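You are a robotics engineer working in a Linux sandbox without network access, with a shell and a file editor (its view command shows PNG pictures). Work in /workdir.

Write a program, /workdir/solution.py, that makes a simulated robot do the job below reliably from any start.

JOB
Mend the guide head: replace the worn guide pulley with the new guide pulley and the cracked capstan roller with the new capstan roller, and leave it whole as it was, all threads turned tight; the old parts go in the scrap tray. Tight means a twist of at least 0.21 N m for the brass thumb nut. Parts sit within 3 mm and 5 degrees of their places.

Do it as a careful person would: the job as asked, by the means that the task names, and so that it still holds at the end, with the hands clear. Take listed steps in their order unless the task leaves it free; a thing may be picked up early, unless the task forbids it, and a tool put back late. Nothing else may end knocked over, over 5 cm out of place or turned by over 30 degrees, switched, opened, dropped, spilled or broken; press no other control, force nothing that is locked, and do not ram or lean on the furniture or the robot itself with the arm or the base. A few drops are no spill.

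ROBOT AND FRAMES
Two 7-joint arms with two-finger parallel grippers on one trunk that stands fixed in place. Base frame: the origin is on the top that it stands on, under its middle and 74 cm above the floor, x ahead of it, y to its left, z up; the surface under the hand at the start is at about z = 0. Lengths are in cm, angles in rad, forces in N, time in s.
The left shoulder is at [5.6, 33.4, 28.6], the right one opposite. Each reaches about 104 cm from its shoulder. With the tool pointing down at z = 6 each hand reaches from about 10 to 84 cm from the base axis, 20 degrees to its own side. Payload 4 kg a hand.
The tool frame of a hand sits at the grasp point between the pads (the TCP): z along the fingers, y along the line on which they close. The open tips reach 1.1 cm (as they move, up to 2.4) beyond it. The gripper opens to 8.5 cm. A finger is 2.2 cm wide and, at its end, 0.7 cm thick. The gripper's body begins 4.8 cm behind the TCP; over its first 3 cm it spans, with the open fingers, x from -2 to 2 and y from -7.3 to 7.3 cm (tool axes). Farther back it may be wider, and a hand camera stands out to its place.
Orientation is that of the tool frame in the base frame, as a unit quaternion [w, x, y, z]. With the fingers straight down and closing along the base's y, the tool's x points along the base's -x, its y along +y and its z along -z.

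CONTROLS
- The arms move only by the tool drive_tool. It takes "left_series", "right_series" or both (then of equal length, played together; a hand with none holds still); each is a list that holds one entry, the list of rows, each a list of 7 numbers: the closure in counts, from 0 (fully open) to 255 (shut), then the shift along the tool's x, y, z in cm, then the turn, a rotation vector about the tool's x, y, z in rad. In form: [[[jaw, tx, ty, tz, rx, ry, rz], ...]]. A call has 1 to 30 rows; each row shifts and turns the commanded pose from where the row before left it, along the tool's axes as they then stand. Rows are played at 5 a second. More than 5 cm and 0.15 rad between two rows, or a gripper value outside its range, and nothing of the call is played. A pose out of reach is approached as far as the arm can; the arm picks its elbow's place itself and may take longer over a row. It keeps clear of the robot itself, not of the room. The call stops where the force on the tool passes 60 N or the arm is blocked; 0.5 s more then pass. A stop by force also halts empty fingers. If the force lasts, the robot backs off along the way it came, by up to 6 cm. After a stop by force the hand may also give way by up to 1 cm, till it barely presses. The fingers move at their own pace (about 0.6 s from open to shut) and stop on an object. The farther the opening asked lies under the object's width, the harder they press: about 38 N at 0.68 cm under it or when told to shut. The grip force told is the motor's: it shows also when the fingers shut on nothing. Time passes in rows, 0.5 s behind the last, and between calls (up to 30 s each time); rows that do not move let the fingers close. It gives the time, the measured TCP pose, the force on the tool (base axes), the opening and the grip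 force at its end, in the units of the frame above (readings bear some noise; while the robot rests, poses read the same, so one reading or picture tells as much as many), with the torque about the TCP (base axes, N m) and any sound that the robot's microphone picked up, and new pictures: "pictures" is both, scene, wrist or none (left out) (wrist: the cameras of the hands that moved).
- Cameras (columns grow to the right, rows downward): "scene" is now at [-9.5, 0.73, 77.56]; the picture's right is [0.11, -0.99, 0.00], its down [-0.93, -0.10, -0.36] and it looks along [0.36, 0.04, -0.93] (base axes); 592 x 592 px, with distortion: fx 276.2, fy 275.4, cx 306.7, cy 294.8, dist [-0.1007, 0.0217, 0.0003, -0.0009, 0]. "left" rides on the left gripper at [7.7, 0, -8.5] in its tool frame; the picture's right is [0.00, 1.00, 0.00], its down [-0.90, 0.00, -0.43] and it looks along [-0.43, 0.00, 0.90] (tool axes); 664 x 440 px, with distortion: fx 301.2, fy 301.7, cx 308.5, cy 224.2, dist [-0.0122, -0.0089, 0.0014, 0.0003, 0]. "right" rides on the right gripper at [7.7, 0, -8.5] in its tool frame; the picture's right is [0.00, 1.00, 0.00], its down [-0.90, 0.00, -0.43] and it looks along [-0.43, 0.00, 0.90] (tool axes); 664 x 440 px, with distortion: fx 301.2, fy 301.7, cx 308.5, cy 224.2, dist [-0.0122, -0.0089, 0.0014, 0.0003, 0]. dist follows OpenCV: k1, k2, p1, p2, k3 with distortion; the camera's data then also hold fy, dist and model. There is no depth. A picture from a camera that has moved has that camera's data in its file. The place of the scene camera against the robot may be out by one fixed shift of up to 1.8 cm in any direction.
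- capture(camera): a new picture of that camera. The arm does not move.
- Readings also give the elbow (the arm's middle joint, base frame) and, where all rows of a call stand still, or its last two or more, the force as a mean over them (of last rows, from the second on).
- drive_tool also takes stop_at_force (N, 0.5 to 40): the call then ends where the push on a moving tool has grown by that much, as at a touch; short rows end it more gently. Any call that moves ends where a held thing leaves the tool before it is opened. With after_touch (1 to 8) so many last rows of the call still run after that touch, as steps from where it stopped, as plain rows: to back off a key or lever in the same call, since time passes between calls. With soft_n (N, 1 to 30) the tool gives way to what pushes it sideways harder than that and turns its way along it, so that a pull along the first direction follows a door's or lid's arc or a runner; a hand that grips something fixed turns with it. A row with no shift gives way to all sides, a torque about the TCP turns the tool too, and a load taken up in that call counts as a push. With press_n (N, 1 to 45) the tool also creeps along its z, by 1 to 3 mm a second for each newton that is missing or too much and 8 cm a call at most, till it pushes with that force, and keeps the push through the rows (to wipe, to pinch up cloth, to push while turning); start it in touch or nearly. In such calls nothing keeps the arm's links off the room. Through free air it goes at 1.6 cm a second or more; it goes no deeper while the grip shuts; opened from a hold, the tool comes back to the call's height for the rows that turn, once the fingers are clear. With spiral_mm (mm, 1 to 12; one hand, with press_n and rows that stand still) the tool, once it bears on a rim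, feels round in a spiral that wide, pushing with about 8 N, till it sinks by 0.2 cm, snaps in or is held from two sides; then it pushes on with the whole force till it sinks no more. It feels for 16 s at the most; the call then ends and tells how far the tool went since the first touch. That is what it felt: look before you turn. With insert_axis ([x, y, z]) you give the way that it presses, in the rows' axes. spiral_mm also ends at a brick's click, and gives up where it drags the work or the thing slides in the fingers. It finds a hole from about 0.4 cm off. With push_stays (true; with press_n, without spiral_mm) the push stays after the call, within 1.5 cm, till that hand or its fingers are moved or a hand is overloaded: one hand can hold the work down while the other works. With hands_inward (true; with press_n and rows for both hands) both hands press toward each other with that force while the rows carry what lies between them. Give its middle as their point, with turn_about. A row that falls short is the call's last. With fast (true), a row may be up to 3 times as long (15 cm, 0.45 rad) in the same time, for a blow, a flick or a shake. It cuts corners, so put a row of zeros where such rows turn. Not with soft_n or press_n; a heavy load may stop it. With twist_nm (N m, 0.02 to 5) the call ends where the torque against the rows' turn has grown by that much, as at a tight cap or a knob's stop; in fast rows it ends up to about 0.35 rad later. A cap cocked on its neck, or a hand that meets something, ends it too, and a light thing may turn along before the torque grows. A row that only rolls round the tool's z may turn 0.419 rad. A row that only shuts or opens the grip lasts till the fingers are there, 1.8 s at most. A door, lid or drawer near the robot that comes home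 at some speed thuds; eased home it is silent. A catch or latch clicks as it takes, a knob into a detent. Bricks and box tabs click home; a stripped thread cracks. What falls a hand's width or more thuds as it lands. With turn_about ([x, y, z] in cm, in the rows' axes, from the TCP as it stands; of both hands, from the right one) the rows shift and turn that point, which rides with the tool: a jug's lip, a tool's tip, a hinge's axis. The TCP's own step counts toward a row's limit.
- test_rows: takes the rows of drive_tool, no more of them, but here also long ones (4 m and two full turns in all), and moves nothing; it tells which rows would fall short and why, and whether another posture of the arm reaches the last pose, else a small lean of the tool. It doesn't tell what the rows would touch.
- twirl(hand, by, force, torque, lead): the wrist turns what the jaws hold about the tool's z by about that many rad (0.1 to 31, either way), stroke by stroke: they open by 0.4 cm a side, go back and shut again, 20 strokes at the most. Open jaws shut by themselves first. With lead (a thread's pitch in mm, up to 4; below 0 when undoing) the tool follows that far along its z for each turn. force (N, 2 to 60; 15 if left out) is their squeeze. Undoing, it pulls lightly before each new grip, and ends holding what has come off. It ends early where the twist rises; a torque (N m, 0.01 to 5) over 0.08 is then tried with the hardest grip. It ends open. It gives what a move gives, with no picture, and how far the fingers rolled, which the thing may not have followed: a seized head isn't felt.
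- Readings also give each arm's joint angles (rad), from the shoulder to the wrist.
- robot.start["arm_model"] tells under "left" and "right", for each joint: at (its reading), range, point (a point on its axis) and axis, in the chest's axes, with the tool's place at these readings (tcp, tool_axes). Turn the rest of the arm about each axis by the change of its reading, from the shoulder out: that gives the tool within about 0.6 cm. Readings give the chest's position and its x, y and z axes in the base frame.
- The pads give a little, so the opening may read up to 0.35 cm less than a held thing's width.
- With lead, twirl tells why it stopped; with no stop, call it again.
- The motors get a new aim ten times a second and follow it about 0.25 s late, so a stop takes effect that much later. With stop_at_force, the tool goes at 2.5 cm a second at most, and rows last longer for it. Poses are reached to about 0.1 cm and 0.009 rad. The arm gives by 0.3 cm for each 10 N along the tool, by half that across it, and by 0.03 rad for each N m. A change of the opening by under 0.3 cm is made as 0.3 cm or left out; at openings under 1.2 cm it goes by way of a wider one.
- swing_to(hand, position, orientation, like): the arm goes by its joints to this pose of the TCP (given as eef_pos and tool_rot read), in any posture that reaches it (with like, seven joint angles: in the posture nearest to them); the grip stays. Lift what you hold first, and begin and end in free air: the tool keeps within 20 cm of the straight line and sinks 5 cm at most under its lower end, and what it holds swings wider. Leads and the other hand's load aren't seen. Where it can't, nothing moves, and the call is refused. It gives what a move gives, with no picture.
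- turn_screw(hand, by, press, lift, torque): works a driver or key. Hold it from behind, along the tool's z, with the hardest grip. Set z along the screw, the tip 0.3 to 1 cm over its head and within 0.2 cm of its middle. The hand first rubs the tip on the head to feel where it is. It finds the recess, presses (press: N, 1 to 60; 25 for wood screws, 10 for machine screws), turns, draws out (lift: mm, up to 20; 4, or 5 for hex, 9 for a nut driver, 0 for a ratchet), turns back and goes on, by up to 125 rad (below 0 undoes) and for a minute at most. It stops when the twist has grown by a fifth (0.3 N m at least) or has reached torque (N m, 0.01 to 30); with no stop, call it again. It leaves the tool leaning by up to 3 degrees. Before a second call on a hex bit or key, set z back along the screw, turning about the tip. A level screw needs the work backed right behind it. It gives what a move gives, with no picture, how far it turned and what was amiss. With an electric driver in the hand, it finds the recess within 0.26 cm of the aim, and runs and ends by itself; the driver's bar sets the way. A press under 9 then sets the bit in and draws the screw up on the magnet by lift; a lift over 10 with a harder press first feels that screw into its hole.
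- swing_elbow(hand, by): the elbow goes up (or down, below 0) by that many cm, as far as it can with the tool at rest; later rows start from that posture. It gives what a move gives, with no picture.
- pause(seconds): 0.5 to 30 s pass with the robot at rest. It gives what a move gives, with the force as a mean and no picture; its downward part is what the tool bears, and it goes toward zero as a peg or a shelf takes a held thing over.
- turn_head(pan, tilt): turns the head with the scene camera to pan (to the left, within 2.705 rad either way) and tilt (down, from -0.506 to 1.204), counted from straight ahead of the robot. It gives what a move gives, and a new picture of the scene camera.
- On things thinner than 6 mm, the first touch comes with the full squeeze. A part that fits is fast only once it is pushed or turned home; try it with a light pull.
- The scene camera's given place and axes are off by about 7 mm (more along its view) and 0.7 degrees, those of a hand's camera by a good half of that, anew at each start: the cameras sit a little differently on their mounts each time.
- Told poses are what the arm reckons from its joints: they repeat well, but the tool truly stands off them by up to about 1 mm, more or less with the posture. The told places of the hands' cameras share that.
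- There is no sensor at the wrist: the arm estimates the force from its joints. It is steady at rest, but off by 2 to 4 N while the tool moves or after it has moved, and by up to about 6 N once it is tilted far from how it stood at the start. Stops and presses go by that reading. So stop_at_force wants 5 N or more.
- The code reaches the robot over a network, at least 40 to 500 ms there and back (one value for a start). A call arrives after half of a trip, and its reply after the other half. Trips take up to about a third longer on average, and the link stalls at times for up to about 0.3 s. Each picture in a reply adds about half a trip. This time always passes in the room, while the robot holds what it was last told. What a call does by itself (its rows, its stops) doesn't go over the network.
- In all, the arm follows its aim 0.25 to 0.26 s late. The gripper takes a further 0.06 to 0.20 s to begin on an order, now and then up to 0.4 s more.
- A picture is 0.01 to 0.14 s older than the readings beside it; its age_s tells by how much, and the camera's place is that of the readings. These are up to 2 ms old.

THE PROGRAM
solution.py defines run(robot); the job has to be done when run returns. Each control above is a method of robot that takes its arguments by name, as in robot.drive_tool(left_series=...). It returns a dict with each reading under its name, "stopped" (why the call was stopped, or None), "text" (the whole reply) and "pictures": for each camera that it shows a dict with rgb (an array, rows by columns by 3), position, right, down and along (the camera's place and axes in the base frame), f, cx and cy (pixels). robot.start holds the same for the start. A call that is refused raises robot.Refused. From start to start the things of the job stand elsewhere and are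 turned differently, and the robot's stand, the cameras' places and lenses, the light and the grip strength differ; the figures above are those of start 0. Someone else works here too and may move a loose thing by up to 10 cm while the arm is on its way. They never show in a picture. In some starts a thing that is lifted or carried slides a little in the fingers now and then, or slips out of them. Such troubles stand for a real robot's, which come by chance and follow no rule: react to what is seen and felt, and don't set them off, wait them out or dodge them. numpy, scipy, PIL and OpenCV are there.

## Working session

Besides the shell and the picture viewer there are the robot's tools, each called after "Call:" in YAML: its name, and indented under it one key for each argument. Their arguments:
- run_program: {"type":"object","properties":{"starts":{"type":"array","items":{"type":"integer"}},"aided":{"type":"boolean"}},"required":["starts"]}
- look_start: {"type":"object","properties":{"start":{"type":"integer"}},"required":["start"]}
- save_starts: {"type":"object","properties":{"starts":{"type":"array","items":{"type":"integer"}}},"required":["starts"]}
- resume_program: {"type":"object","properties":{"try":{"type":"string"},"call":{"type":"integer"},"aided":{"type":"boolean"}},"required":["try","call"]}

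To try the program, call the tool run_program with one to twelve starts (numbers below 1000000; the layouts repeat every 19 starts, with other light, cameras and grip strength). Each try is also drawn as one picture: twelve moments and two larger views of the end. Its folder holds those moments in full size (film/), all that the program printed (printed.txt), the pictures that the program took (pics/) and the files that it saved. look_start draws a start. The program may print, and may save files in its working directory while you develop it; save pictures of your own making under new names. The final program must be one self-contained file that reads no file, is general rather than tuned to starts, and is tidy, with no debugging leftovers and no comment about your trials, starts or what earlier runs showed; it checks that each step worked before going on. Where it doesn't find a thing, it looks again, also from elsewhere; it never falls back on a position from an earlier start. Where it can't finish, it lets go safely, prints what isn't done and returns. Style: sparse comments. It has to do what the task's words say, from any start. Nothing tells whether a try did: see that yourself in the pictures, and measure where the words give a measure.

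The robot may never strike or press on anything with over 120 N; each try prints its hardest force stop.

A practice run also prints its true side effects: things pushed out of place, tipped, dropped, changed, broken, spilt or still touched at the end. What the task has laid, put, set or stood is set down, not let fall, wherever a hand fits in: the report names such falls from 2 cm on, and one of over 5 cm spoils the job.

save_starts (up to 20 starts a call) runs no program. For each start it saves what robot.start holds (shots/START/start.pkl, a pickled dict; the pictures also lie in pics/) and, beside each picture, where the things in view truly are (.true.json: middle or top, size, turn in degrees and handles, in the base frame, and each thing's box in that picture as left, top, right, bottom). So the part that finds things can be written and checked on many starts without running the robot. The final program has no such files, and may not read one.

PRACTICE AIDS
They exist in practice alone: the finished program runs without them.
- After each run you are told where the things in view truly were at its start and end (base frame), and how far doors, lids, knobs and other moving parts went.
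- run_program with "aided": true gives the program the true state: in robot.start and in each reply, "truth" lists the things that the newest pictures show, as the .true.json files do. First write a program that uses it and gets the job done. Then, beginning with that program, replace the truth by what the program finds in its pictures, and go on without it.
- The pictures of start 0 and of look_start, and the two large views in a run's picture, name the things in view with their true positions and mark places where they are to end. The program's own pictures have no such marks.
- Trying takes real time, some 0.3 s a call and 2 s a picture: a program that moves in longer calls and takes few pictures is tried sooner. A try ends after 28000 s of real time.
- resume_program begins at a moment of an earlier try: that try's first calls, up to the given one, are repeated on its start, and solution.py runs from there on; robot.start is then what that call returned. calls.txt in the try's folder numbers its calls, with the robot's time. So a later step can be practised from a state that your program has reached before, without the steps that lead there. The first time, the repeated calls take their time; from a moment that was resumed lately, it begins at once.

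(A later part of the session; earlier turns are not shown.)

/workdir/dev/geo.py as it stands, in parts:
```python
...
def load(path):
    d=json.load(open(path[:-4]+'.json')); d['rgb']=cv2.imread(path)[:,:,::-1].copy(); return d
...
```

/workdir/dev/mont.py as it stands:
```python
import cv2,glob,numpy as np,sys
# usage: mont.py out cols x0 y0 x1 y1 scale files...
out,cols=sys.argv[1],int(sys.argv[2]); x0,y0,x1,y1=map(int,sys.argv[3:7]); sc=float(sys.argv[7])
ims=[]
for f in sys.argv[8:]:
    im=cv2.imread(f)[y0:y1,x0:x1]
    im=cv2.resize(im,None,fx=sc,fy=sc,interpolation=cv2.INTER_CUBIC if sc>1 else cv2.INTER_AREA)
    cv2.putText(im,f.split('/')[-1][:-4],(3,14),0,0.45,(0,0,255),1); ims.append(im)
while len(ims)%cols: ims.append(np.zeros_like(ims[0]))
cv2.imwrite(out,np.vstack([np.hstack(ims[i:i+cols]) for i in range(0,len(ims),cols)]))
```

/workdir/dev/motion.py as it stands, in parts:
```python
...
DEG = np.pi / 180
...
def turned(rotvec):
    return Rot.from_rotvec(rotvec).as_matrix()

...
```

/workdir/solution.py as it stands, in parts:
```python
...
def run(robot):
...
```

Call:
run_program:
  starts: [20,23,25,28,33,37,32,26]
  aided: true

```text
start 20: the program ran to its end; ended at 125 s after 175 calls; force stops 0; side effects: none; picture: runs/015_start20/film.png
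truly, at the start (base frame, cm): guide pulley middle [30.5, 15.8, 2.3], turned -90.0 degrees; capstan roller middle [28.2, -24.4, 1.1], turned -176.0 degrees; guide pulley middle [16.7, -15.9, 1.1], turned 55.0 degrees; bridge bar middle [30.5, 10.0, 4.1], turned -90.0 degrees; brass thumb nut middle [30.5, 20.0, 5.3], turned -90.0 degrees; brass thumb nut middle [30.5, 0.0, 5.3], turned -90.0 degrees; worn guide pulley middle [30.5, 4.2, 2.3], turned -90.0 degrees; cracked capstan roller middle [30.5, 10.0, 2.3], turned -90.0 degrees; scrap tray top [31.0, 34.0, 0.4], turned -90.0 degrees; leaflet middle [60.5, 2.3, 13.3], turned -78.0 degrees; guide head plate middle [30.5, 10.0, 2.7], turned -90.0 degrees; clamp knob middle [34.0, 56.5, 1.0], turned 0.0 degrees; scrap tray middle [31.0, 34.0, 1.8], turned -90.0 degrees; unpolished connector middle [24.0, 52.1, 3.6], turned -90.0 degrees; unpolished connector middle [24.0, 55.3, 3.6], turned -90.0 degrees; unpolished connector middle [24.0, 58.5, 3.6], turned -90.0 degrees
truly, at the end (base frame, cm): guide pulley middle [30.5, 15.8, 2.3], turned -90.0 degrees; capstan roller middle [28.2, -24.5, 1.1], turned -176.0 degrees; guide pulley middle [16.7, -15.9, 1.1], turned 55.0 degrees; bridge bar middle [30.5, 10.0, 4.1], turned -90.0 degrees; brass thumb nut middle [30.5, 20.0, 5.3], turned -90.0 degrees; brass thumb nut middle [30.5, 0.0, 5.3], turned -90.0 degrees; worn guide pulley middle [30.5, 4.2, 2.3], turned -90.0 degrees; cracked capstan roller middle [30.5, 10.0, 2.3], turned -90.0 degrees; scrap tray top [31.0, 34.0, 0.4], turned -90.0 degrees; unpolished connector middle [24.0, 61.7, 3.6], turned -90.0 degrees; unpolished connector middle [24.0, 58.5, 3.6], turned -90.0 degrees; unpolished connector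 middle [24.0, 64.9, 3.6], turned -90.0 degrees; unpolished connector middle [24.0, 55.3, 3.6], turned -90.0 degrees; unpolished connector middle [24.0, 52.1, 3.6], turned -90.0 degrees; clamp knob middle [34.0, 56.5, 1.0], turned 0.0 degrees; brass collar middle [34.0, 65.5, 0.6], turned 0.0 degrees
parked -1.799 2.08 [0.07, 0.162, 1.141, 1.534, -0.152, 1.539, -1.799] [-0.433, 0.11, 0.518, 1.518, -0.059, 1.531, 2.08]
tray ['.', '.', '.', '.', 'J', '.', '.', '.', 'J', '.', '.', '.']
right [ 28.2 -24.4   1.1] r24 ['.......', 'J.....J', 'J.....J', 'J.....J']
right [ 16.7 -15.9   1.1] r20 ['JJJJJJJ', 'JJ...JJ', 'J.....J', 'Jb....J']
left [ 28.2 -24.4   1.1] r62 ['.......', '.......']
left [ 16.7 -15.9   1.1] r50 ['.......', 'o......']

start 23: the program ran to its end; ended at 131 s after 86 calls; force stops 0; side effects: none; picture: runs/015_start23/film.png
truly, at the start (base frame, cm): guide pulley middle [25.5, 20.8, 2.3], turned -90.0 degrees; capstan roller middle [27.7, -3.4, 1.1], turned 33.0 degrees; guide pulley middle [13.4, 6.1, 1.1], turned 121.0 degrees; bridge bar middle [25.5, 15.0, 4.1], turned -90.0 degrees; brass thumb nut middle [25.5, 25.0, 5.3], turned -90.0 degrees; brass thumb nut middle [25.5, 5.0, 5.3], turned -90.0 degrees; worn guide pulley middle [25.5, 9.2, 2.3], turned -90.0 degrees; cracked capstan roller middle [25.5, 15.0, 2.3], turned -90.0 degrees; scrap tray top [26.0, 39.0, 0.4], turned -90.0 degrees; guide head plate middle [25.5, 15.0, 2.7], turned -90.0 degrees; leaflet middle [55.0, 24.3, 13.3], turned -82.0 degrees; clamp knob middle [29.0, 61.5, 1.0], turned 0.0 degrees; scrap tray middle [26.0, 39.0, 1.8], turned -90.0 degrees; brass collar middle [29.0, 70.5, 0.6], turned 0.0 degrees; leaflet middle [51.9, 85.0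, 13.3], turned -90.0 degrees; unpolished connector middle [19.0, 69.9, 3.6], turned -90.0 degrees
truly, at the end (base frame, cm): guide pulley middle [25.5, 20.8, 2.3], turned -90.0 degrees; capstan roller middle [27.8, -3.4, 1.1], turned 33.0 degrees; guide pulley middle [13.4, 6.2, 1.1], turned 121.0 degrees; bridge bar middle [25.5, 15.0, 4.1], turned -90.0 degrees; brass thumb nut middle [25.5, 25.0, 5.3], turned -90.0 degrees; brass thumb nut middle [25.5, 5.0, 5.3], turned -90.0 degrees; worn guide pulley middle [25.5, 9.2, 2.3], turned -90.0 degrees; cracked capstan roller middle [25.5, 15.0, 2.3], turned -90.0 degrees; scrap tray top [26.0, 39.0, 0.4], turned -90.0 degrees; clamp knob middle [29.0, 61.5, 1.0], turned 0.0 degrees; brass collar middle [29.0, 70.5, 0.6], turned 0.0 degrees; scrap tray middle [26.0, 39.0, 1.8], turned -90.0 degrees; eight-way polishing jig middle [25.5, 85.0, 5.6], turned -90.0 degrees; leaflet middle [51.9, 85.0, 13.3], turned -90.0 degrees
parked -1.892 2.101 [-0.257, 0.113, 0.723, 1.527, -0.079, 1.531, -1.892] [-0.264, 0.115, 0.709, 1.527, -0.077, 1.529, 2.101]
tray ['J', '.', '.', '.', 'J', 'J', '.', '.', 'J', '.', '.', '.']

start 25: the program crashed; ended at 123 s after 131 calls; force stops 0; side effects: none; picture: runs/015_start25/film.png
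truly, at the start (base frame, cm): guide pulley middle [25.5, -4.2, 2.3], turned -90.0 degrees; capstan roller middle [22.6, -31.2, 1.1], turned -156.0 degrees; guide pulley middle [15.2, -1.3, 1.1], turned -133.0 degrees; bridge bar middle [25.5, -10.0, 4.1], turned -90.0 degrees; brass thumb nut middle [25.5, 0.0, 5.3], turned -90.0 degrees; brass thumb nut middle [25.5, -20.0, 5.3], turned -90.0 degrees; worn guide pulley middle [25.5, -15.8, 2.3], turned -90.0 degrees; cracked capstan roller middle [25.5, -10.0, 2.3], turned -90.0 degrees; scrap tray top [26.0, 14.0, 0.4], turned -90.0 degrees; leaflet middle [47.1, -21.0, 13.3], turned -98.0 degrees; scrap tray middle [26.0, 14.0, 1.8], turned -90.0 degrees; clamp knob middle [29.0, 36.5, 1.0], turned 0.0 degrees; unpolished connector middle [19.0, 32.1, 3.6], turned -90.0 degrees; unpolished connector middle [19.0, 35.3, 3.6], turned -90.0 degrees; guide head plate middle [25.5, -10.0, 2.7], turned -90.0 degrees; unpolished connector middle [19.0, 38.5, 3.6], turned -90.0 degrees
truly, at the end (base frame, cm): guide pulley middle [25.5, -4.2, 2.3], turned -90.0 degrees; capstan roller middle [22.7, -31.1, 1.1], turned -155.0 degrees; guide pulley middle [15.3, -1.4, 1.1], turned -133.0 degrees; bridge bar middle [25.5, -10.0, 4.1], turned -90.0 degrees; brass thumb nut middle [25.5, 0.0, 5.3], turned -90.0 degrees; brass thumb nut middle [25.5, -20.0, 5.3], turned -90.0 degrees; worn guide pulley middle [25.5, -15.8, 2.3], turned -90.0 degrees; cracked capstan roller middle [25.5, -10.0, 2.3], turned -90.0 degrees; scrap tray top [26.0, 14.0, 0.4], turned -90.0 degrees; leaflet middle [47.1, -21.0, 13.3], turned -98.0 degrees; guide head plate middle [25.5, -10.0, 2.7], turned -90.0 degrees
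parked 2.002 1.803 [-0.873, 0.105, 0.007, 1.511, -0.002, 1.522, 2.002] [-1.693, 0.22, -1.023, 1.485, 0.187, 1.538, 1.803]
tray ['.', '.', '.', '.', '.', '.', '.', '.', '.', '.', '.', '.']
right [ 22.6 -31.2   1.1] r17 ['JJJJJJJ', 'JJ...JJ', 'JJ...JJ', 'J.....J']
left [ 22.6 -31.2   1.1] r66 ['.......', 'oo....J']
Traceback (most recent call last):
  File "solution.py", line 53, in run
    H.travel([28,0,38],-90*DEG*(1 if H is A else -1)); H.park()
    ~~~~~~~~^^^^^^^^^^^^^^^^^^^^^^^^^^^^^^^^^^^^^^^^^
  File "/workdir/dev/motion.py", line 114, in travel
    self.follow(self.route(target, yaw, lean, height, step))
    ~~~~~~~~~~~^^^^^^^^^^^^^^^^^^^^^^^^^^^^^^^^^^^^^^^^^^^^^
  File "/workdir/dev/motion.py", line 111, in follow
    raise Trouble(f'the {self.side} arm fell short by {miss:.1f} cm, {twist/DEG:.0f} deg')
motion.Trouble: the left arm fell short by 32.8 cm, 90 deg

start 28: the program ran to its end; ended at 132 s after 86 calls; force stops 0; side effects: none; picture: runs/015_start28/film.png
truly, at the start (base frame, cm): guide pulley middle [30.5, 15.8, 2.3], turned -90.0 degrees; capstan roller middle [7.8, 8.1, 1.1], turned -2.0 degrees; guide pulley middle [41.9, 1.5, 1.1], turned -180.0 degrees; bridge bar middle [30.5, 10.0, 4.1], turned -90.0 degrees; brass thumb nut middle [30.5, 20.0, 5.3], turned -90.0 degrees; brass thumb nut middle [30.5, 0.0, 5.3], turned -90.0 degrees; worn guide pulley middle [30.5, 4.2, 2.3], turned -90.0 degrees; cracked capstan roller middle [30.5, 10.0, 2.3], turned -90.0 degrees; scrap tray top [31.0, 34.0, 0.4], turned -90.0 degrees; clamp knob middle [34.0, 56.5, 1.0], turned 0.0 degrees; leaflet middle [58.4, 10.3, 13.3], turned -86.0 degrees; guide head plate middle [30.5, 10.0, 2.7], turned -90.0 degrees;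 scrap tray middle [31.0, 34.0, 1.8], turned -90.0 degrees; unpolished connector middle [24.0, 52.1, 3.6], turned -90.0 degrees; brass collar middle [34.0, 65.5, 0.6], turned 0.0 degrees; leaflet middle [56.9, 80.0, 13.3], turned -90.0 degrees
truly, at the end (base frame, cm): guide pulley middle [30.5, 15.8, 2.3], turned -90.0 degrees; capstan roller middle [7.9, 8.1, 1.1], turned -2.0 degrees; guide pulley middle [42.0, 1.6, 1.1], turned -180.0 degrees; bridge bar middle [30.5, 10.0, 4.1], turned -90.0 degrees; brass thumb nut middle [30.5, 20.0, 5.3], turned -90.0 degrees; brass thumb nut middle [30.5, 0.0, 5.3], turned -90.0 degrees; worn guide pulley middle [30.5, 4.2, 2.3], turned -90.0 degrees; cracked capstan roller middle [30.5, 10.0, 2.3], turned -90.0 degrees; scrap tray top [31.0, 34.0, 0.4], turned -90.0 degrees; unpolished connector middle [24.0, 58.5, 3.6], turned -90.0 degrees; unpolished connector middle [24.0, 55.3, 3.6], turned -90.0 degrees; unpolished connector middle [24.0, 52.1, 3.6], turned -90.0 degrees; clamp knob middle [34.0, 56.5, 1.0], turned 0.0 degrees; brass collar middle [34.0, 65.5, 0.6], turned 0.0 degrees; eight-way polishing jig middle [30.5, 80.0, 5.6], turned -90.0 degrees; leaflet middle [56.9, 80.0, 13.3], turned -90.0 degrees
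parked -1.808 2.103 [0.045, 0.159, 1.11, 1.534, -0.147, 1.541, -1.808] [-0.201, 0.119, 0.78, 1.529, -0.08, 1.531, 2.103]
tray ['.', '.', '.', '.', 'J', '.', '.', '.', 'J', '.', '.', '.']

start 33: the program ran to its end; ended at 145 s after 86 calls; force stops 0; side effects: none; picture: runs/015_start33/film.png
truly, at the start (base frame, cm): guide pulley middle [25.5, 20.8, 2.3], turned -90.0 degrees; capstan roller middle [13.2, 10.5, 1.1], turned -45.0 degrees; guide pulley middle [35.0, 18.5, 1.1], turned -158.0 degrees; bridge bar middle [25.5, 15.0, 4.1], turned -90.0 degrees; brass thumb nut middle [25.5, 25.0, 5.3], turned -90.0 degrees; brass thumb nut middle [25.5, 5.0, 5.3], turned -90.0 degrees; worn guide pulley middle [25.5, 9.2, 2.3], turned -90.0 degrees; cracked capstan roller middle [25.5, 15.0, 2.3], turned -90.0 degrees; scrap tray top [26.0, 39.0, 0.4], turned -90.0 degrees; leaflet middle [54.0, 10.9, 13.3], turned -81.0 degrees; guide head plate middle [25.5, 15.0, 2.7], turned -90.0 degrees; clamp knob middle [29.0, 61.5, 1.0], turned 0.0 degrees; brass collar middle [29.0, 70.5, 0.6], turned 0.0 degrees; scrap tray middle [26.0, 39.0, 1.8], turned -90.0 degrees; leaflet middle [51.9, 85.0, 13.3], turned -90.0 degrees
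truly, at the end (base frame, cm): guide pulley middle [25.5, 20.8, 2.3], turned -90.0 degrees; capstan roller middle [10.7, 2.8, 1.1], turned -30.0 degrees; guide pulley middle [35.1, 18.5, 1.1], turned -157.0 degrees; bridge bar middle [25.5, 15.0, 4.1], turned -90.0 degrees; brass thumb nut middle [25.5, 25.0, 5.3], turned -90.0 degrees; brass thumb nut middle [25.5, 5.0, 5.3], turned -90.0 degrees; worn guide pulley middle [25.5, 9.2, 2.3], turned -90.0 degrees; cracked capstan roller middle [25.5, 15.0, 2.3], turned -90.0 degrees; scrap tray top [26.0, 39.0, 0.4], turned -90.0 degrees; clamp knob middle [29.0, 61.5, 1.0], turned 0.0 degrees; brass collar middle [29.0, 70.5, 0.6], turned 0.0 degrees; scrap tray middle [26.0, 39.0, 1.8], turned -90.0 degrees; eight-way polishing jig middle [25.5, 85.0, 5.6], turned -90.0 degrees; leaflet middle [51.9, 85.0, 13.3], turned -90.0 degrees
parked -1.906 2.115 [-0.318, 0.112, 0.646, 1.525, -0.07, 1.525, -1.906] [-0.199, 0.119, 0.787, 1.531, -0.084, 1.529, 2.115]
tray ['J', '.', '.', '.', 'J', 'J', '.', '.', 'J', '.', '.', '.']
MOVED capstan roller [13.2 10.5  1.1] [11.2, 4.2, 1.1] z 9 t 70.5
MOVED capstan roller [11.2  4.2  1.1] [10.8, 2.9, 1.1] z 9 t 72.7

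start 37: the program ran to its end; ended at 100 s after 109 calls; force stops 0; side effects: none; picture: runs/015_start37/film.png
truly, at the start (base frame, cm): guide pulley middle [20.5, 5.8, 2.3], turned -90.0 degrees; capstan roller middle [4.9, -23.4, 1.1], turned 88.0 degrees; guide pulley middle [33.4, -3.0, 1.1], turned 127.0 degrees; bridge bar middle [20.5, 0.0, 4.1], turned -90.0 degrees; brass thumb nut middle [20.5, 10.0, 5.3], turned -90.0 degrees; brass thumb nut middle [20.5, -10.0, 5.3], turned -90.0 degrees; worn guide pulley middle [20.5, -5.8, 2.3], turned -90.0 degrees; cracked capstan roller middle [20.5, 0.0, 2.3], turned -90.0 degrees; scrap tray top [21.0, 24.0, 0.4], turned -90.0 degrees; leaflet middle [50.6, 2.1, 13.3], turned -94.0 degrees; guide head plate middle [20.5, 0.0, 2.7], turned -90.0 degrees; scrap tray middle [21.0, 24.0, 1.8], turned -90.0 degrees; patching chart middle [79.1, -13.0, 13.3], turned 90.0 degrees; clamp knob middle [24.0, 46.5, 1.0], turned 0.0 degrees
truly, at the end (base frame, cm): guide pulley middle [20.5, 5.8, 2.3], turned -90.0 degrees; capstan roller middle [4.9, -23.4, 1.1], turned 88.0 degrees; guide pulley middle [33.4, -2.9, 1.1], turned 128.0 degrees; bridge bar middle [20.5, 0.0, 4.1], turned -90.0 degrees; brass thumb nut middle [20.5, 10.0, 5.3], turned -90.0 degrees; brass thumb nut middle [20.5, -10.0, 5.3], turned -90.0 degrees; worn guide pulley middle [20.5, -5.8, 2.3], turned -90.0 degrees; cracked capstan roller middle [20.5, 0.0, 2.3], turned -90.0 degrees; scrap tray top [21.0, 24.0, 0.4], turned -90.0 degrees; leaflet middle [46.9, 70.0, 13.3], turned -90.0 degrees; brass collar middle [24.0, 55.5, 0.6], turned 0.0 degrees; eight-way polishing jig middle [20.5, 70.0, 5.6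], turned -90.0 degrees; clamp knob middle [24.0, 46.5, 1.0], turned 0.0 degrees
parked 1.908 2.035 [-1.412, 0.154, -0.634, 1.491, 0.086, 1.527, 1.908] [-0.668, 0.106, 0.241, 1.515, -0.031, 1.524, 2.035]
tray ['.', '.', '.', '.', '.', '.', '.', '.', '.', '.', '.', '.']
right [  4.9 -23.4   1.1] r10 ['bbbbbbb', 'JbJJJbb', 'Jb...bb', 'Jbb..bb']
left [  4.9 -23.4   1.1] r56 ['ooooooo', 'ooooooo']
skip [  4.9 -23.4   1.1]

start 32: the program ran to its end; ended at 166 s after 172 calls; force stops 0; side effects: none; picture: runs/015_start32/film.png
truly, at the start (base frame, cm): guide pulley middle [25.5, 5.8, 2.3], turned -90.0 degrees; capstan roller middle [26.7, -19.8, 1.1], turned 139.0 degrees; guide pulley middle [16.0, -22.7, 1.1], turned 14.0 degrees; bridge bar middle [25.5, 0.0, 4.1], turned -90.0 degrees; brass thumb nut middle [25.5, 10.0, 5.3], turned -90.0 degrees; brass thumb nut middle [25.5, -10.0, 5.3], turned -90.0 degrees; worn guide pulley middle [25.5, -5.8, 2.3], turned -90.0 degrees; cracked capstan roller middle [25.5, 0.0, 2.3], turned -90.0 degrees; scrap tray top [26.0, 24.0, 0.4], turned -90.0 degrees; leaflet middle [52.6, -10.8, 13.3], turned -78.0 degrees; scrap tray middle [26.0, 24.0, 1.8], turned -90.0 degrees; clamp knob middle [29.0, 46.5, 1.0], turned 0.0 degrees; unpolished connector middle [19.0, 42.1, 3.6], turned -90.0 degrees; brass collar middle [29.0, 55.5, 0.6], turned 0.0 degrees; guide head plate middle [25.5, 0.0, 2.7], turned -90.0 degrees; leaflet middle [51.9, 70.0, 13.3], turned -90.0 degrees
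truly, at the end (base frame, cm): guide pulley middle [25.5, 5.8, 2.3], turned -90.0 degrees; capstan roller middle [26.7, -19.8, 1.1], turned 139.0 degrees; guide pulley middle [16.0, -22.7, 1.1], turned 14.0 degrees; bridge bar middle [25.5, 0.0, 4.1], turned -90.0 degrees; brass thumb nut middle [25.5, 10.0, 5.3], turned -90.0 degrees; brass thumb nut middle [25.5, -10.0, 5.3], turned -90.0 degrees; worn guide pulley middle [25.5, -5.8, 2.3], turned -90.0 degrees; cracked capstan roller middle [25.5, 0.0, 2.3], turned -90.0 degrees; scrap tray top [26.0, 24.0, 0.4], turned -90.0 degrees; guide head plate middle [25.5, 0.0, 2.7], turned -90.0 degrees; leaflet middle [52.6, -10.8, 13.3], turned -78.0 degrees
parked 1.843 1.997 [-1.59, 0.194, -0.876, 1.482, 0.147, 1.541, 1.843] [-0.955, 0.112, -0.087, 1.504, 0.005, 1.522, 1.997]
tray ['.', '.', '.', '.', '.', '.', '.', '.', '.', '.', '.', '.']
right [ 26.7 -19.8   1.1] r25 ['.......', 'J.....J', 'J.....J', 'J.....J']
right [ 16.  -22.7   1.1] r14 ['bJJJJJJ', 'JJJJJJJ', 'JJ...JJ', 'J.....J']
left [ 26.7 -19.8   1.1] r57 ['.......', '.......']
left [ 16.  -22.7   1.1] r57 ['....oo.', 'oo.....']
the left arm fell short by 6.6 cm, 0 deg

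start 26: the program ran to its end; ended at 95 s after 114 calls; force stops 0; side effects: gh roller is still touched; picture: runs/015_start26/film.png
truly, at the start (base frame, cm): guide pulley middle [30.5, 0.8, 2.3], turned -90.0 degrees; capstan roller middle [23.6, -32.1, 1.1], turned 150.0 degrees; guide pulley middle [30.9, -21.9, 1.1], turned 121.0 degrees; bridge bar middle [30.5, -5.0, 4.1], turned -90.0 degrees; brass thumb nut middle [30.5, 5.0, 5.3], turned -90.0 degrees; brass thumb nut middle [30.5, -15.0, 5.3], turned -90.0 degrees; worn guide pulley middle [30.5, -10.8, 2.3], turned -90.0 degrees; cracked capstan roller middle [30.5, -5.0, 2.3], turned -90.0 degrees; scrap tray top [31.0, 19.0, 0.4], turned -90.0 degrees; leaflet middle [58.3, -13.0, 13.3], turned -97.0 degrees; scrap tray middle [31.0, 19.0, 1.8], turned -90.0 degrees; guide head plate middle [30.5, -5.0, 2.7], turned -90.0 degrees; unpolished connector middle [24.0, 37.1, 3.6], turned -90.0 degrees; clamp knob middle [34.0, 41.5, 1.0], turned 0.0 degrees; unpolished connector middle [24.0, 40.3, 3.6], turned -90.0 degrees; unpolished connector middle [24.0, 43.5, 3.6], turned -90.0 degrees
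truly, at the end (base frame, cm): guide pulley middle [30.5, 0.8, 2.3], turned -90.0 degrees; capstan roller middle [26.2, -37.3, 1.1], turned 150.0 degrees; guide pulley middle [30.9, -21.9, 1.1], turned 121.0 degrees; bridge bar middle [30.5, -5.0, 4.1], turned -90.0 degrees; brass thumb nut middle [30.5, 5.0, 5.3], turned -90.0 degrees; brass thumb nut middle [30.5, -15.0, 5.3], turned -90.0 degrees; worn guide pulley middle [30.5, -10.8, 2.3], turned -90.0 degrees; cracked capstan roller middle [30.5, -5.0, 2.3], turned -90.0 degrees; scrap tray top [31.0, 19.0, 0.4], turned -90.0 degrees; guide head plate middle [30.5, -5.0, 2.7], turned -90.0 degrees; leaflet middle [58.3, -13.0, 13.3], turned -97.0 degrees
parked 2.009 1.936 [-0.88, 0.106, 0.002, 1.511, -0.003, 1.522, 2.009] [-1.285, 0.136, -0.471, 1.494, 0.056, 1.525, 1.936]
tray ['.', '.', '.', '.', '.', '.', '.', '.', '.', '.', '.', '.']
right [ 23.6 -32.1   1.1] r18 ['JJJJJJJ', 'JJ...JJ', 'J.....J', 'J.....J']
left [ 23.6 -32.1   1.1] r67 ['.......', 'Joo...J']
the left arm fell short by 0.9 cm, 1 deg
```

```bash
cd /workdir; tail -12 runs/015_start26/calls.txt | cut -c1-200; ls runs/015_start26/pics | grep png | tail -8; python3 - <<'E'
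import pickle,numpy as np
np.set_printoptions(precision=2,suppress=True,linewidth=200)
for s in (26,33):
  for e in pickle.load(open(f'runs/015_start{s}/log.pkl','rb'))[10:]:
    print(s,e[0],e[1],e[2],e[4],[(t['centre'],t['tilt']) for t in e[5] if t['name']=='capstan roller'])
E
```

```text
103 86.4 s test_rows
104 86.5 s test_rows
105 86.6 s test_rows
106 86.7 s test_rows
107 86.8 s test_rows
108 90.6 s drive_tool
109 90.7 s capture
110 92.9 s drive_tool
111 93.0 s capture
112 93.9 s drive_tool
113 94.0 s capture
114 95.3 s drive_tool
085_right.png
087_right.png
089_right.png
092_right.png
094_right.png
122_left.png
124_left.png
126_left.png
26 over right [ 30.89 -21.91  19.98] 8.53 [([23.6, -32.1, 1.1], 0)]
26 over right [ 30.9  -21.79   8.99] 8.53 [([23.6, -32.1, 1.1], 0)]
26 over right [ 30.93 -21.79   9.02] 8.53 [([23.6, -32.1, 1.1], 0)]
26 around right [ 30.88 -21.86   2.44] 8.53 [([23.6, -32.1, 1.1], 0)]
26 grip right [ 30.9  -21.87   2.46] 4.68 [([23.6, -32.1, 1.1], 0)]
26 held right [ 30.91 -21.86   5.05] 4.68 [([23.6, -32.1, 1.1], 0)]
26 held right [ 30.94 -21.83  11.06] 4.68 [([23.6, -32.1, 1.1], 0)]
26 held right [ 28.87 -16.82  11.04] 4.68 [([23.6, -32.1, 1.1], 0)]
26 held right [ 30.92 -21.85  11.05] 4.68 [([23.6, -32.1, 1.1], 0)]
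26 held right [ 30.89 -21.8    6.01] 4.68 [([23.6, -32.1, 1.1], 0)]
26 over left [ 23.27 -32.14  20.09] 8.53 [([23.6, -32.1, 1.1], 0)]
26 over left [ 23.3  -32.11   9.13] 8.53 [([23.6, -32.1, 1.1], 0)]
26 over left [ 23.31 -32.11   9.14] 8.53 [([23.6, -32.1, 1.1], 0)]
33 over right [13.29 10.41 19.9 ] 8.53 [([13.2, 10.5, 1.1], 0)]
33 over right [13.22 10.49  8.84] 8.53 [([11.2, 4.2, 1.1], 0)]
33 over right [11.28  4.17  8.94] 8.53 [([10.8, 2.9, 1.1], 0)]
33 around right [10.88  2.81  2.3 ] 8.53 [([10.8, 2.9, 1.1], 0)]
33 grip right [10.92  2.82  2.35] 5.12 [([10.8, 2.8, 1.1], 0)]
33 held right [10.87  2.89  4.93] 5.12 [([10.7, 2.8, 3.7], 0)]
33 held right [10.85  2.85 10.97] 5.12 [([10.7, 2.8, 9.7], 0)]
33 held right [ 8.85  7.94 10.86] 5.12 [([8.7, 7.8, 9.6], 0)]
33 held right [10.85  2.84 10.97] 5.12 [([10.7, 2.8, 9.7], 0)]
33 held right [10.86  2.85  5.9 ] 5.12 [([10.7, 2.8, 4.6], 0)]
33 over right [34.83 18.49 20.22] 8.53 [([10.7, 2.8, 1.1], 0)]
33 over right [34.85 18.54  9.15] 8.53 [([10.7, 2.8, 1.1], 0)]
33 over right [34.85 18.53  9.18] 8.53 [([10.7, 2.8, 1.1], 0)]
33 around right [34.89 18.54  2.56] 8.53 [([10.7, 2.8, 1.1], 0)]
33 grip right [34.9  18.53  2.6 ] 4.72 [([10.7, 2.8, 1.1], 0)]
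33 held right [34.89 18.56  5.13] 4.72 [([10.7, 2.8, 1.1], 0)]
33 held right [34.96 18.56 11.03] 4.72 [([10.7, 2.8, 1.1], 0)]
33 held right [32.93 23.56 11.07] 4.72 [([10.7, 2.8, 1.1], 0)]
33 held right [34.93 18.48 11.06] 4.72 [([10.7, 2.8, 1.1], 0)]
33 held right [34.92 18.54  6.07] 4.72 [([10.7, 2.8, 1.1], 0)]
```

View /workdir/runs/015_start26/film.png

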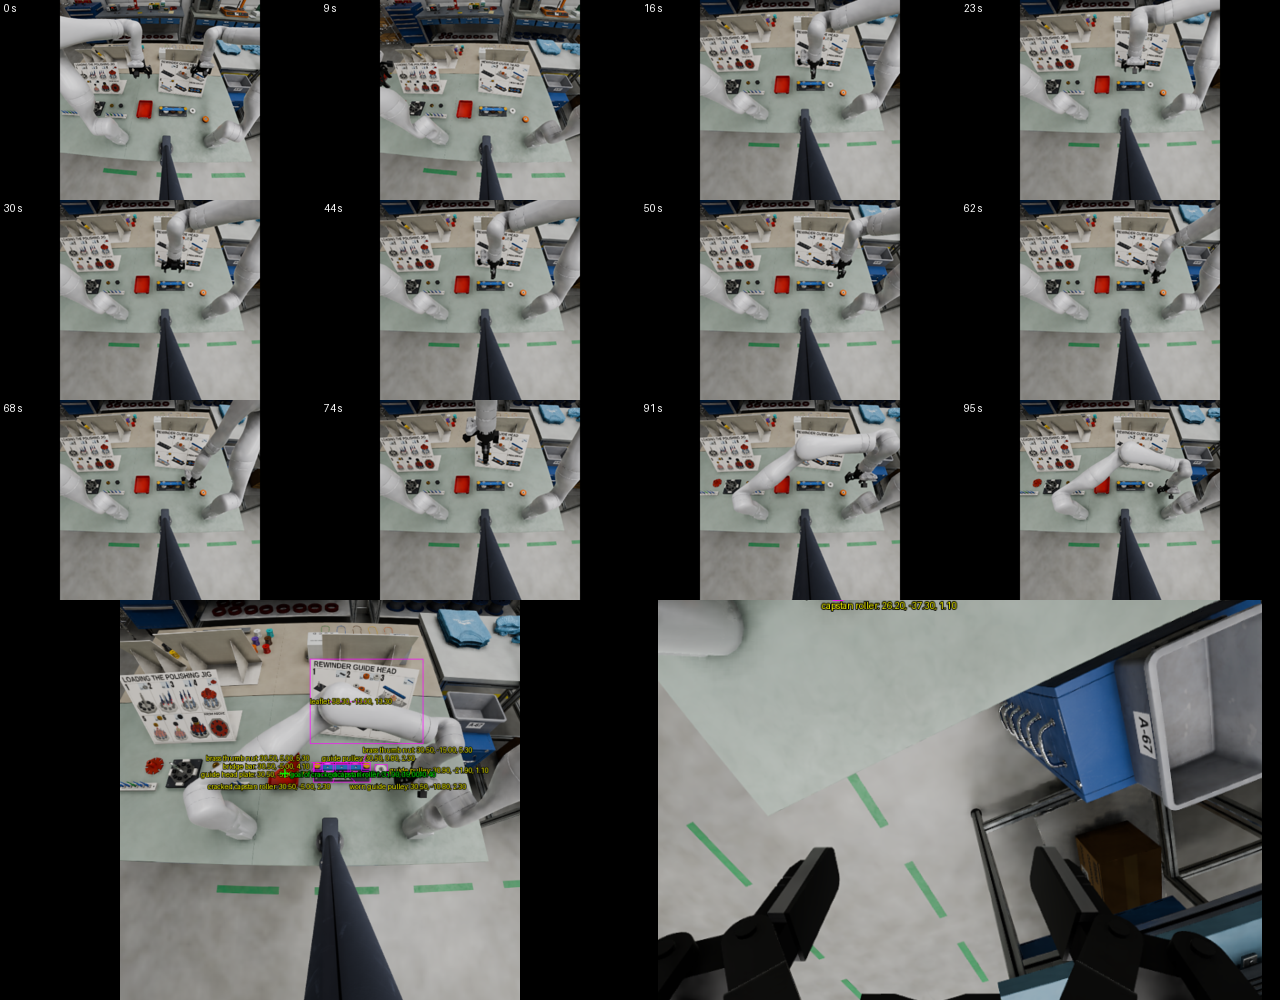

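```bash
cd /workdir; ls runs/015_start23/pics/*right.png | head -11; python3 dev/mont.py /tmp/m.png 3 0 0 664 440 0.75 $(ls runs/015_start23/pics/*right.png | sed -n 2,10p)
```

```text
runs/015_start23/pics/000_right.png
runs/015_start23/pics/009_right.png
runs/015_start23/pics/012_right.png
runs/015_start23/pics/014_right.png
runs/015_start23/pics/017_right.png
runs/015_start23/pics/019_right.png
runs/015_start23/pics/022_right.png
runs/015_start23/pics/025_right.png
runs/015_start23/pics/027_right.png
runs/015_start23/pics/030_right.png
runs/015_start23/pics/048_right.png
```

View /tmp/m.png

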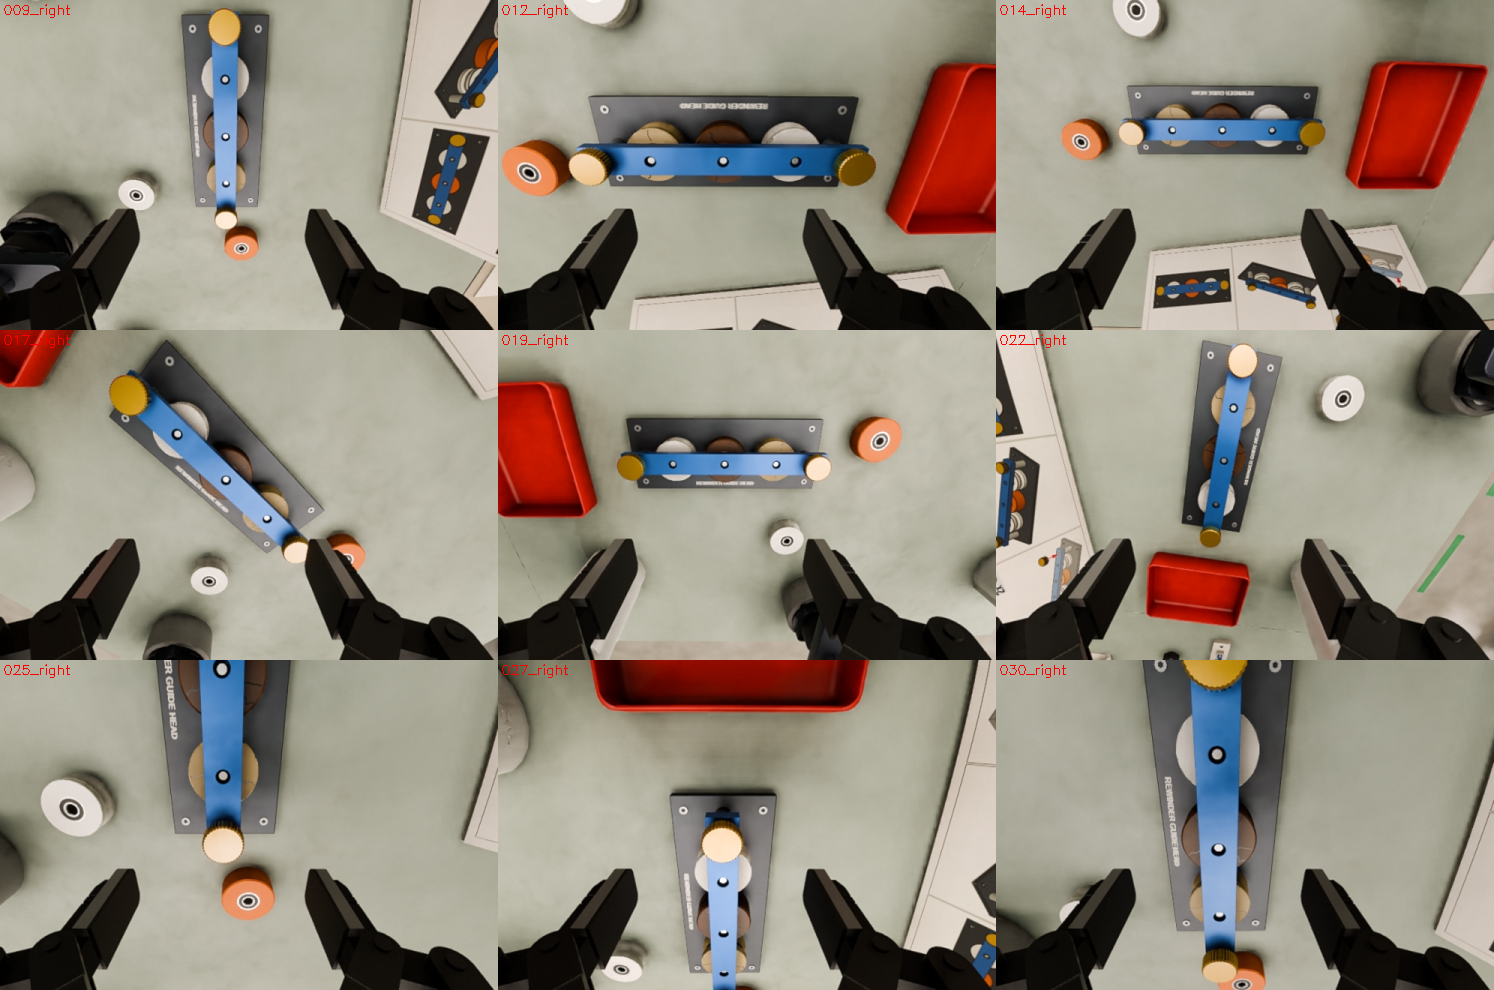

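```bash
cd /workdir; cat > dev/vision.py <<'E'
import cv2
import numpy as np
from scipy.optimize import least_squares
from scipy.spatial.transform import Rotation as Rot
from motion import *

SCREWS = np.array([[a * 10.6, b * 3.3, 0.8] for a in (-1, 1) for b in (-1, 1)])

class View:
    """A picture with its camera; `fix` corrects the camera's told place and axes."""

    def __init__(self, picture, fix=None):
        self.rgb = np.asarray(picture['rgb'], np.float32)[..., :3]
        u, _, vt = np.linalg.svd(np.array([picture['right'], picture['down'], picture['along']], float).T)
        self.told = np.array(picture['position'], float), u @ vt
        self.focal = np.array([picture['f'], picture.get('fy', picture['f'])])
        self.middle = np.array([picture['cx'], picture['cy']])
        self.lens = np.array(picture.get('dist', np.zeros(5)), float)
        self.adjust(np.zeros(6) if fix is None else fix)

    def adjust(self, fix):
        self.eye = self.told[0] + self.told[1] @ fix[:3]
        self.axes = self.told[1] @ turned(fix[3:])
        return self

    def project(self, points):
        local = (np.asarray(points, float) - self.eye) @ self.axes
        depth = np.maximum(local[..., 2], 1e-3)
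        x, y = local[..., 0] / depth, local[..., 1] / depth
        r = x * x + y * y
        k1, k2, p1, p2, k3 = self.lens
        gain = 1 + r * (k1 + r * (k2 + r * k3))
        pixels = np.stack([x * gain + 2 * p1 * x * y + p2 * (r + 2 * x * x),
                           y * gain + p1 * (r + 2 * y * y) + 2 * p2 * x * y], -1) * self.focal + self.middle
        pixels[r > 3] = -1e3
        return pixels

    def sees(self, points, margin=3):
        pixels = self.project(points)
        return np.all((pixels > margin) & (pixels < np.array(self.rgb.shape[1::-1]) - 1 - margin), -1)

    def sample(self, pixels):
        pixels = pixels.astype(np.float32)
        return cv2.remap(self.rgb, pixels[..., 0], pixels[..., 1], cv2.INTER_CUBIC, borderMode=cv2.BORDER_REPLICATE)

    def plan(self, centre, reach, height, cell):
        """The picture laid onto a level plane, and the points of its cells."""
        steps = np.arange(-round(reach / cell), round(reach / cell) + 1) * cell
        points = np.stack(np.broadcast_arrays(centre[0] + steps[:, None], centre[1] + steps, height), -1)
        return self.sample(self.project(points)), points

def rings(radii, levels, cell):
    steps = np.arange(-int(radii[-1] / cell), int(radii[-1] / cell) + 1) * cell
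    r = np.hypot(steps[:, None], steps)
    image = np.full(r.shape, levels[0], np.float32)
    for radius, inner, outer in zip(radii[:-1], levels, levels[1:]):
        image += (outer - inner) * np.clip((r - radius) / (1.5 * cell) + 0.5, 0, 1)
    return image

def match(view, centre, reach, height, radii, levels, cell):
    """Best place of a pattern of rings near centre, and its likeness."""
    pattern = rings(radii, levels, cell)
    half = len(pattern) // 2
    image, points = view.plan(centre, reach + half * cell, height, cell)
    score = cv2.matchTemplate(image.mean(-1), pattern, cv2.TM_CCOEFF_NORMED)
    i, j = np.unravel_index(np.argmax(score[1:-1, 1:-1]), score[1:-1, 1:-1].shape)
    point = points[i + 1 + half, j + 1 + half].copy()
    for axis, (a, b, c) in enumerate((score[i:i + 3, j + 1], score[i + 1, j:j + 3])):
        point[axis] += cell * np.clip(0.5 * (a - c) / min(a - 2 * b + c, -1e-6), -1, 1)
    return point, float(score[i + 1, j + 1]) if view.sees(point, 8) else 0.0

def on_plate(pose, local):
    local = np.asarray(local, float)
    return local @ turned([0, 0, pose[2]]).T + [pose[0], pose[1], 0]

def find_screws(view, pose, reach):
    found = []
    for index, guess in enumerate(on_plate(pose, SCREWS)):
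        if view.sees(guess):
            point, score = match(view, guess, reach, guess[2], (0.17, 0.41, 0.62), (0.2, 1, 0), 0.04)
            if score > 0.7:
                found.append((view, index, view.project(point), score))
    return found
E
cat > dev/data.py <<'E'
import sys; sys.path.insert(0,'/workdir/dev')
import pickle,glob,json,cv2,numpy as np
np.set_printoptions(precision=3, suppress=True, linewidth=200)
def load(path):
    d=json.load(open(path[:-4]+'.json')); d['rgb']=cv2.imread(path)[:,:,::-1].copy(); return d
def run15(s):
    d=f'/workdir/runs/015_start{s}'
    log=pickle.load(open(d+'/log.pkl','rb'))
    files=sorted(f for f in glob.glob(d+'/pics/*.png') if '/000_' not in f)
    return [(e,f) for e,f in zip(log,files)]
S15=[20,23,25,28,33,37,32,26]
def thing(T,name): return [t for t in T if t['name']==name and 'centre' in t]
E
cat > /tmp/b.py <<'E'
import sys; sys.path.insert(0,'/workdir/dev')
from data import *
import vision; from vision import *
obs={};poses={};tiles=[]
for s in S15:
    L=run15(s); P=np.array(thing(L[0][0][1],'bridge bar')[0]['centre'][:2]+[np.pi/2]); poses[s]=P; obs[s]=[]
    for e,f in L:
        if e[0]=='cal':
            v=View(load(f)); o=find_screws(v,P,1.3); obs[s]+=o
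            if s==23 or s==37:
                for _,i,px,sc in o[:2]:
                    pt,_=match(v,on_plate(P,SCREWS)[i],1.3,0.8,(0.17, 0.41, 0.62), (0.2, 1, 0), 0.04); tiles.append(v.plan(pt,0.8,0.8,0.0125)[0])
    print(s,len(obs[s]),np.round([o[3] for o in obs[s]],2))
tiles=tiles[:30]
cv2.imwrite('/tmp/m.png',np.vstack([np.hstack(tiles[i:i+10]) for i in (0,10,20)])[:,:,::-1])
def res(x,split=False):
    a,b,z=x[:3]; M=np.array([[p*a,q*b,z] for p in (-1,1) for q in (-1,1)]); out=[]
    for k,s in enumerate(S15):
        fix=x[3+9*k:9+9*k]; pose=x[9+9*k:12+9*k]; W=on_plate(pose,M)
        out.append(np.concatenate([v.adjust(fix).project(W[i])-px for v,i,px,_ in obs[s]]))
    return out if split else np.concatenate(out)
x0=np.concatenate([[10.6,3.3,0.8]]+[np.r_[np.zeros(6),poses[s]] for s in S15])
r=least_squares(res,x0,loss='soft_l1',f_scale=0.5); x=r.x
print('model',x[:3])
for k,s in enumerate(S15):
    e=res(x,True)[k]; print(s,x[3+9*k:6+9*k],x[6+9*k:9+9*k]/DEG,x[9+9*k:12+9*k]-poses[s],'med',np.median(abs(e)).round(2),'max',abs(e).max().round(2))
E
python3 /tmp/b.py
```

```text
20 34 [0.93 0.93 0.91 0.91 0.86 0.87 0.84 0.91 0.91 0.9  0.89 0.92 0.89 0.91 0.9  0.73 0.9  0.89 0.92 0.93 0.89 0.91 0.9  0.91 0.88 0.87 0.9  0.9  0.87 0.85 0.88 0.89 0.83 0.82]
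23 32 [0.91 0.93 0.93 0.94 0.87 0.9  0.8  0.94 0.94 0.92 0.93 0.94 0.92 0.92 0.95 0.83 0.9  0.92 0.94 0.95 0.91 0.92 0.91 0.91 0.9  0.9  0.92 0.93 0.91 0.89 0.91 0.89]
25 34 [0.94 0.94 0.94 0.93 0.83 0.91 0.78 0.93 0.93 0.94 0.92 0.94 0.93 0.93 0.95 0.79 0.93 0.92 0.95 0.93 0.92 0.94 0.92 0.9  0.93 0.91 0.92 0.91 0.93 0.92 0.92 0.93 0.92 0.91]
28 34 [0.94 0.92 0.92 0.93 0.86 0.89 0.78 0.92 0.93 0.92 0.92 0.94 0.9  0.91 0.93 0.77 0.89 0.91 0.94 0.94 0.9  0.91 0.9  0.86 0.89 0.88 0.92 0.92 0.9  0.88 0.91 0.91 0.89 0.87]
33 32 [0.92 0.92 0.92 0.92 0.88 0.89 0.8  0.92 0.92 0.93 0.93 0.94 0.9  0.91 0.94 0.86 0.92 0.92 0.95 0.93 0.91 0.92 0.93 0.93 0.9  0.87 0.92 0.92 0.9  0.88 0.9  0.91]
37 34 [0.93 0.93 0.91 0.92 0.85 0.87 0.79 0.93 0.93 0.9  0.94 0.94 0.89 0.92 0.92 0.78 0.88 0.9  0.94 0.94 0.9  0.88 0.91 0.93 0.89 0.87 0.93 0.94 0.89 0.85 0.9  0.9  0.88 0.86]
32 32 [0.94 0.94 0.94 0.94 0.9  0.93 0.75 0.94 0.94 0.94 0.94 0.94 0.91 0.94 0.94 0.82 0.92 0.94 0.95 0.95 0.92 0.93 0.93 0.91 0.91 0.92 0.92 0.92 0.92 0.91 0.94 0.95]
26 32 [0.91 0.92 0.9  0.9  0.86 0.85 0.79 0.93 0.9  0.89 0.93 0.93 0.88 0.88 0.89 0.77 0.86 0.89 0.94 0.93 0.88 0.88 0.94 0.91 0.85 0.84 0.93 0.92 0.88 0.83 0.88 0.88]
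model [10.493  3.402  1.505]
20 [ 0.273  0.326 -1.31 ] [ 0.129 -0.128  0.101] [-0.015 -0.059 -0.   ] med 0.1 max 0.59
23 [0.389 0.395 0.029] [ 0.12   0.387 -0.028] [-0.037 -0.088 -0.   ] med 0.12 max 0.33
25 [ 0.549  0.209 -0.346] [ 0.325 -0.137 -0.048] [-0.008 -0.072 -0.001] med 0.1 max 0.64
28 [ 0.056  0.199 -0.649] [-0.146 -0.101  0.14 ] [-0.082 -0.056 -0.   ] med 0.12 max 0.42
33 [-0.11   0.623 -0.407] [-0.408  0.04  -0.102] [0.065 0.007 0.   ] med 0.1 max 0.39
37 [-0.447  0.315 -0.517] [0.337 0.067 0.319] [ 0.031  0.081 -0.001] med 0.15 max 0.42
32 [-0.374  0.419 -0.104] [-0.123  0.361  0.715] [ 0.011 -0.122 -0.   ] med 0.13 max 0.62
26 [ 0.25   0.491 -0.464] [-0.001 -0.055  0.104] [0.006 0.095 0.001] med 0.11 max 0.38[ WARN:0@2.053] global loadsave.cpp:1063 imwrite_ Unsupported depth image for selected encoder is fallbacked to CV_8U.
```

View /tmp/m.png

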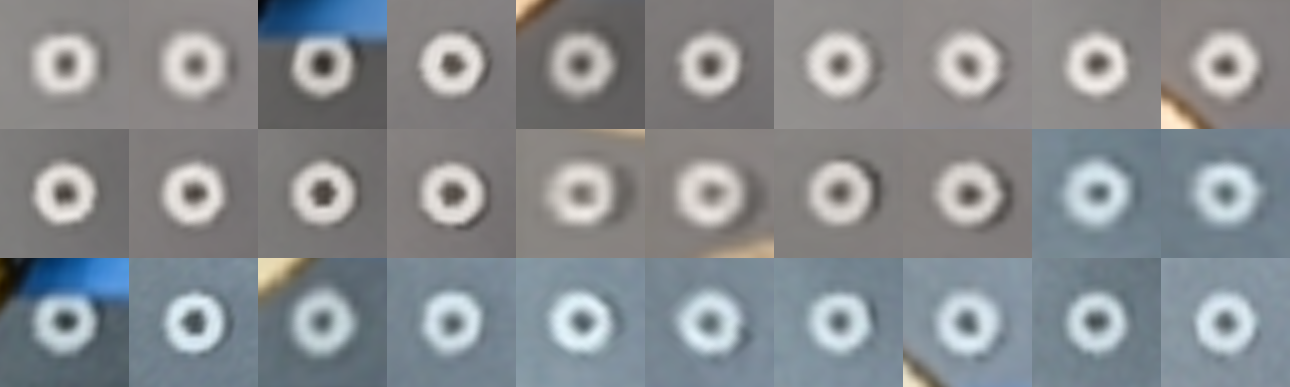

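```bash
cd /workdir; python3 - <<'E'
import sys; sys.path.insert(0,'/workdir/dev')
from data import *
import subprocess
fs=[]
for s in (23,28):
    L=[(e[0],f) for e,f in run15(s) if e[0] in('over','around','grip','held')]
    for k in (0,10): fs+=[L[k+2][1],L[k+3][1],L[k+6][1]]
subprocess.run(['python3','dev/mont.py','/tmp/m.png','6','180','130','440','390','1.0']+fs)
E
```

```text
(no output)
```

View /tmp/m.png

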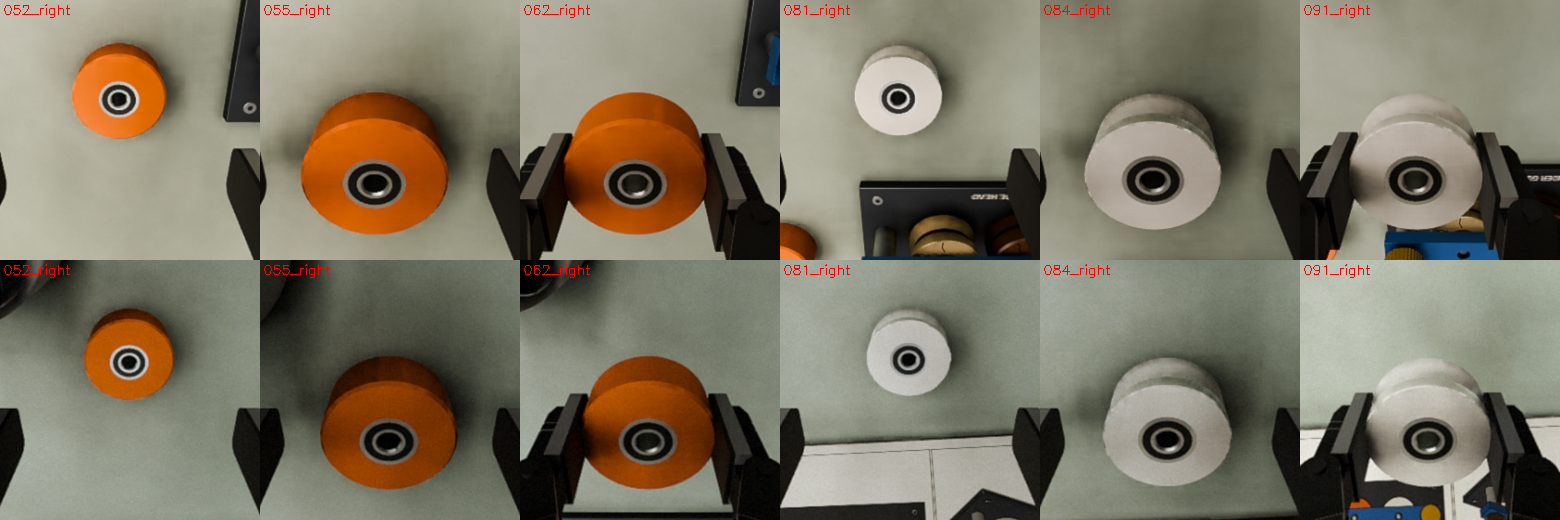

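```bash
cd /workdir; for r in 004 005 006 007 008 009 010 011 012 013; do echo $r $(ls runs/${r}_start0/pics/ | grep right.png | tr '\n' ' '); done; python3 dev/mont.py /tmp/m.png 4 0 0 664 440 0.58 runs/006_start0/pics/*right.png runs/007_start0/pics/*right.png; python3 -c "
import cv2; print(cv2.imread('/tmp/m.png').shape)"
```

```text
004 054_right.png 057_right.png 060_right.png 063_right.png 066_right.png 069_right.png 071_right.png 073_right.png
005 000_right.png 002_right.png 082_right.png
006 083_right.png 085_right.png 092_right.png 094_right.png 097_right.png 130_right.png 132_right.png 136_right.png 142_right.png 145_right.png
007 147_right.png 152_right.png 154_right.png 158_right.png 169_right.png 171_right.png 176_right.png 187_right.png 189_right.png 191_right.png 193_right.png 198_right.png 200_right.png
008 000_right.png
009 167_right.png 198_right.png
010 084_right.png 085_right.png
011 084_right.png 086_right.png
012 111_right.png
013 144_right.png 145_right.png 190_right.png
(1530, 1540, 3)
```

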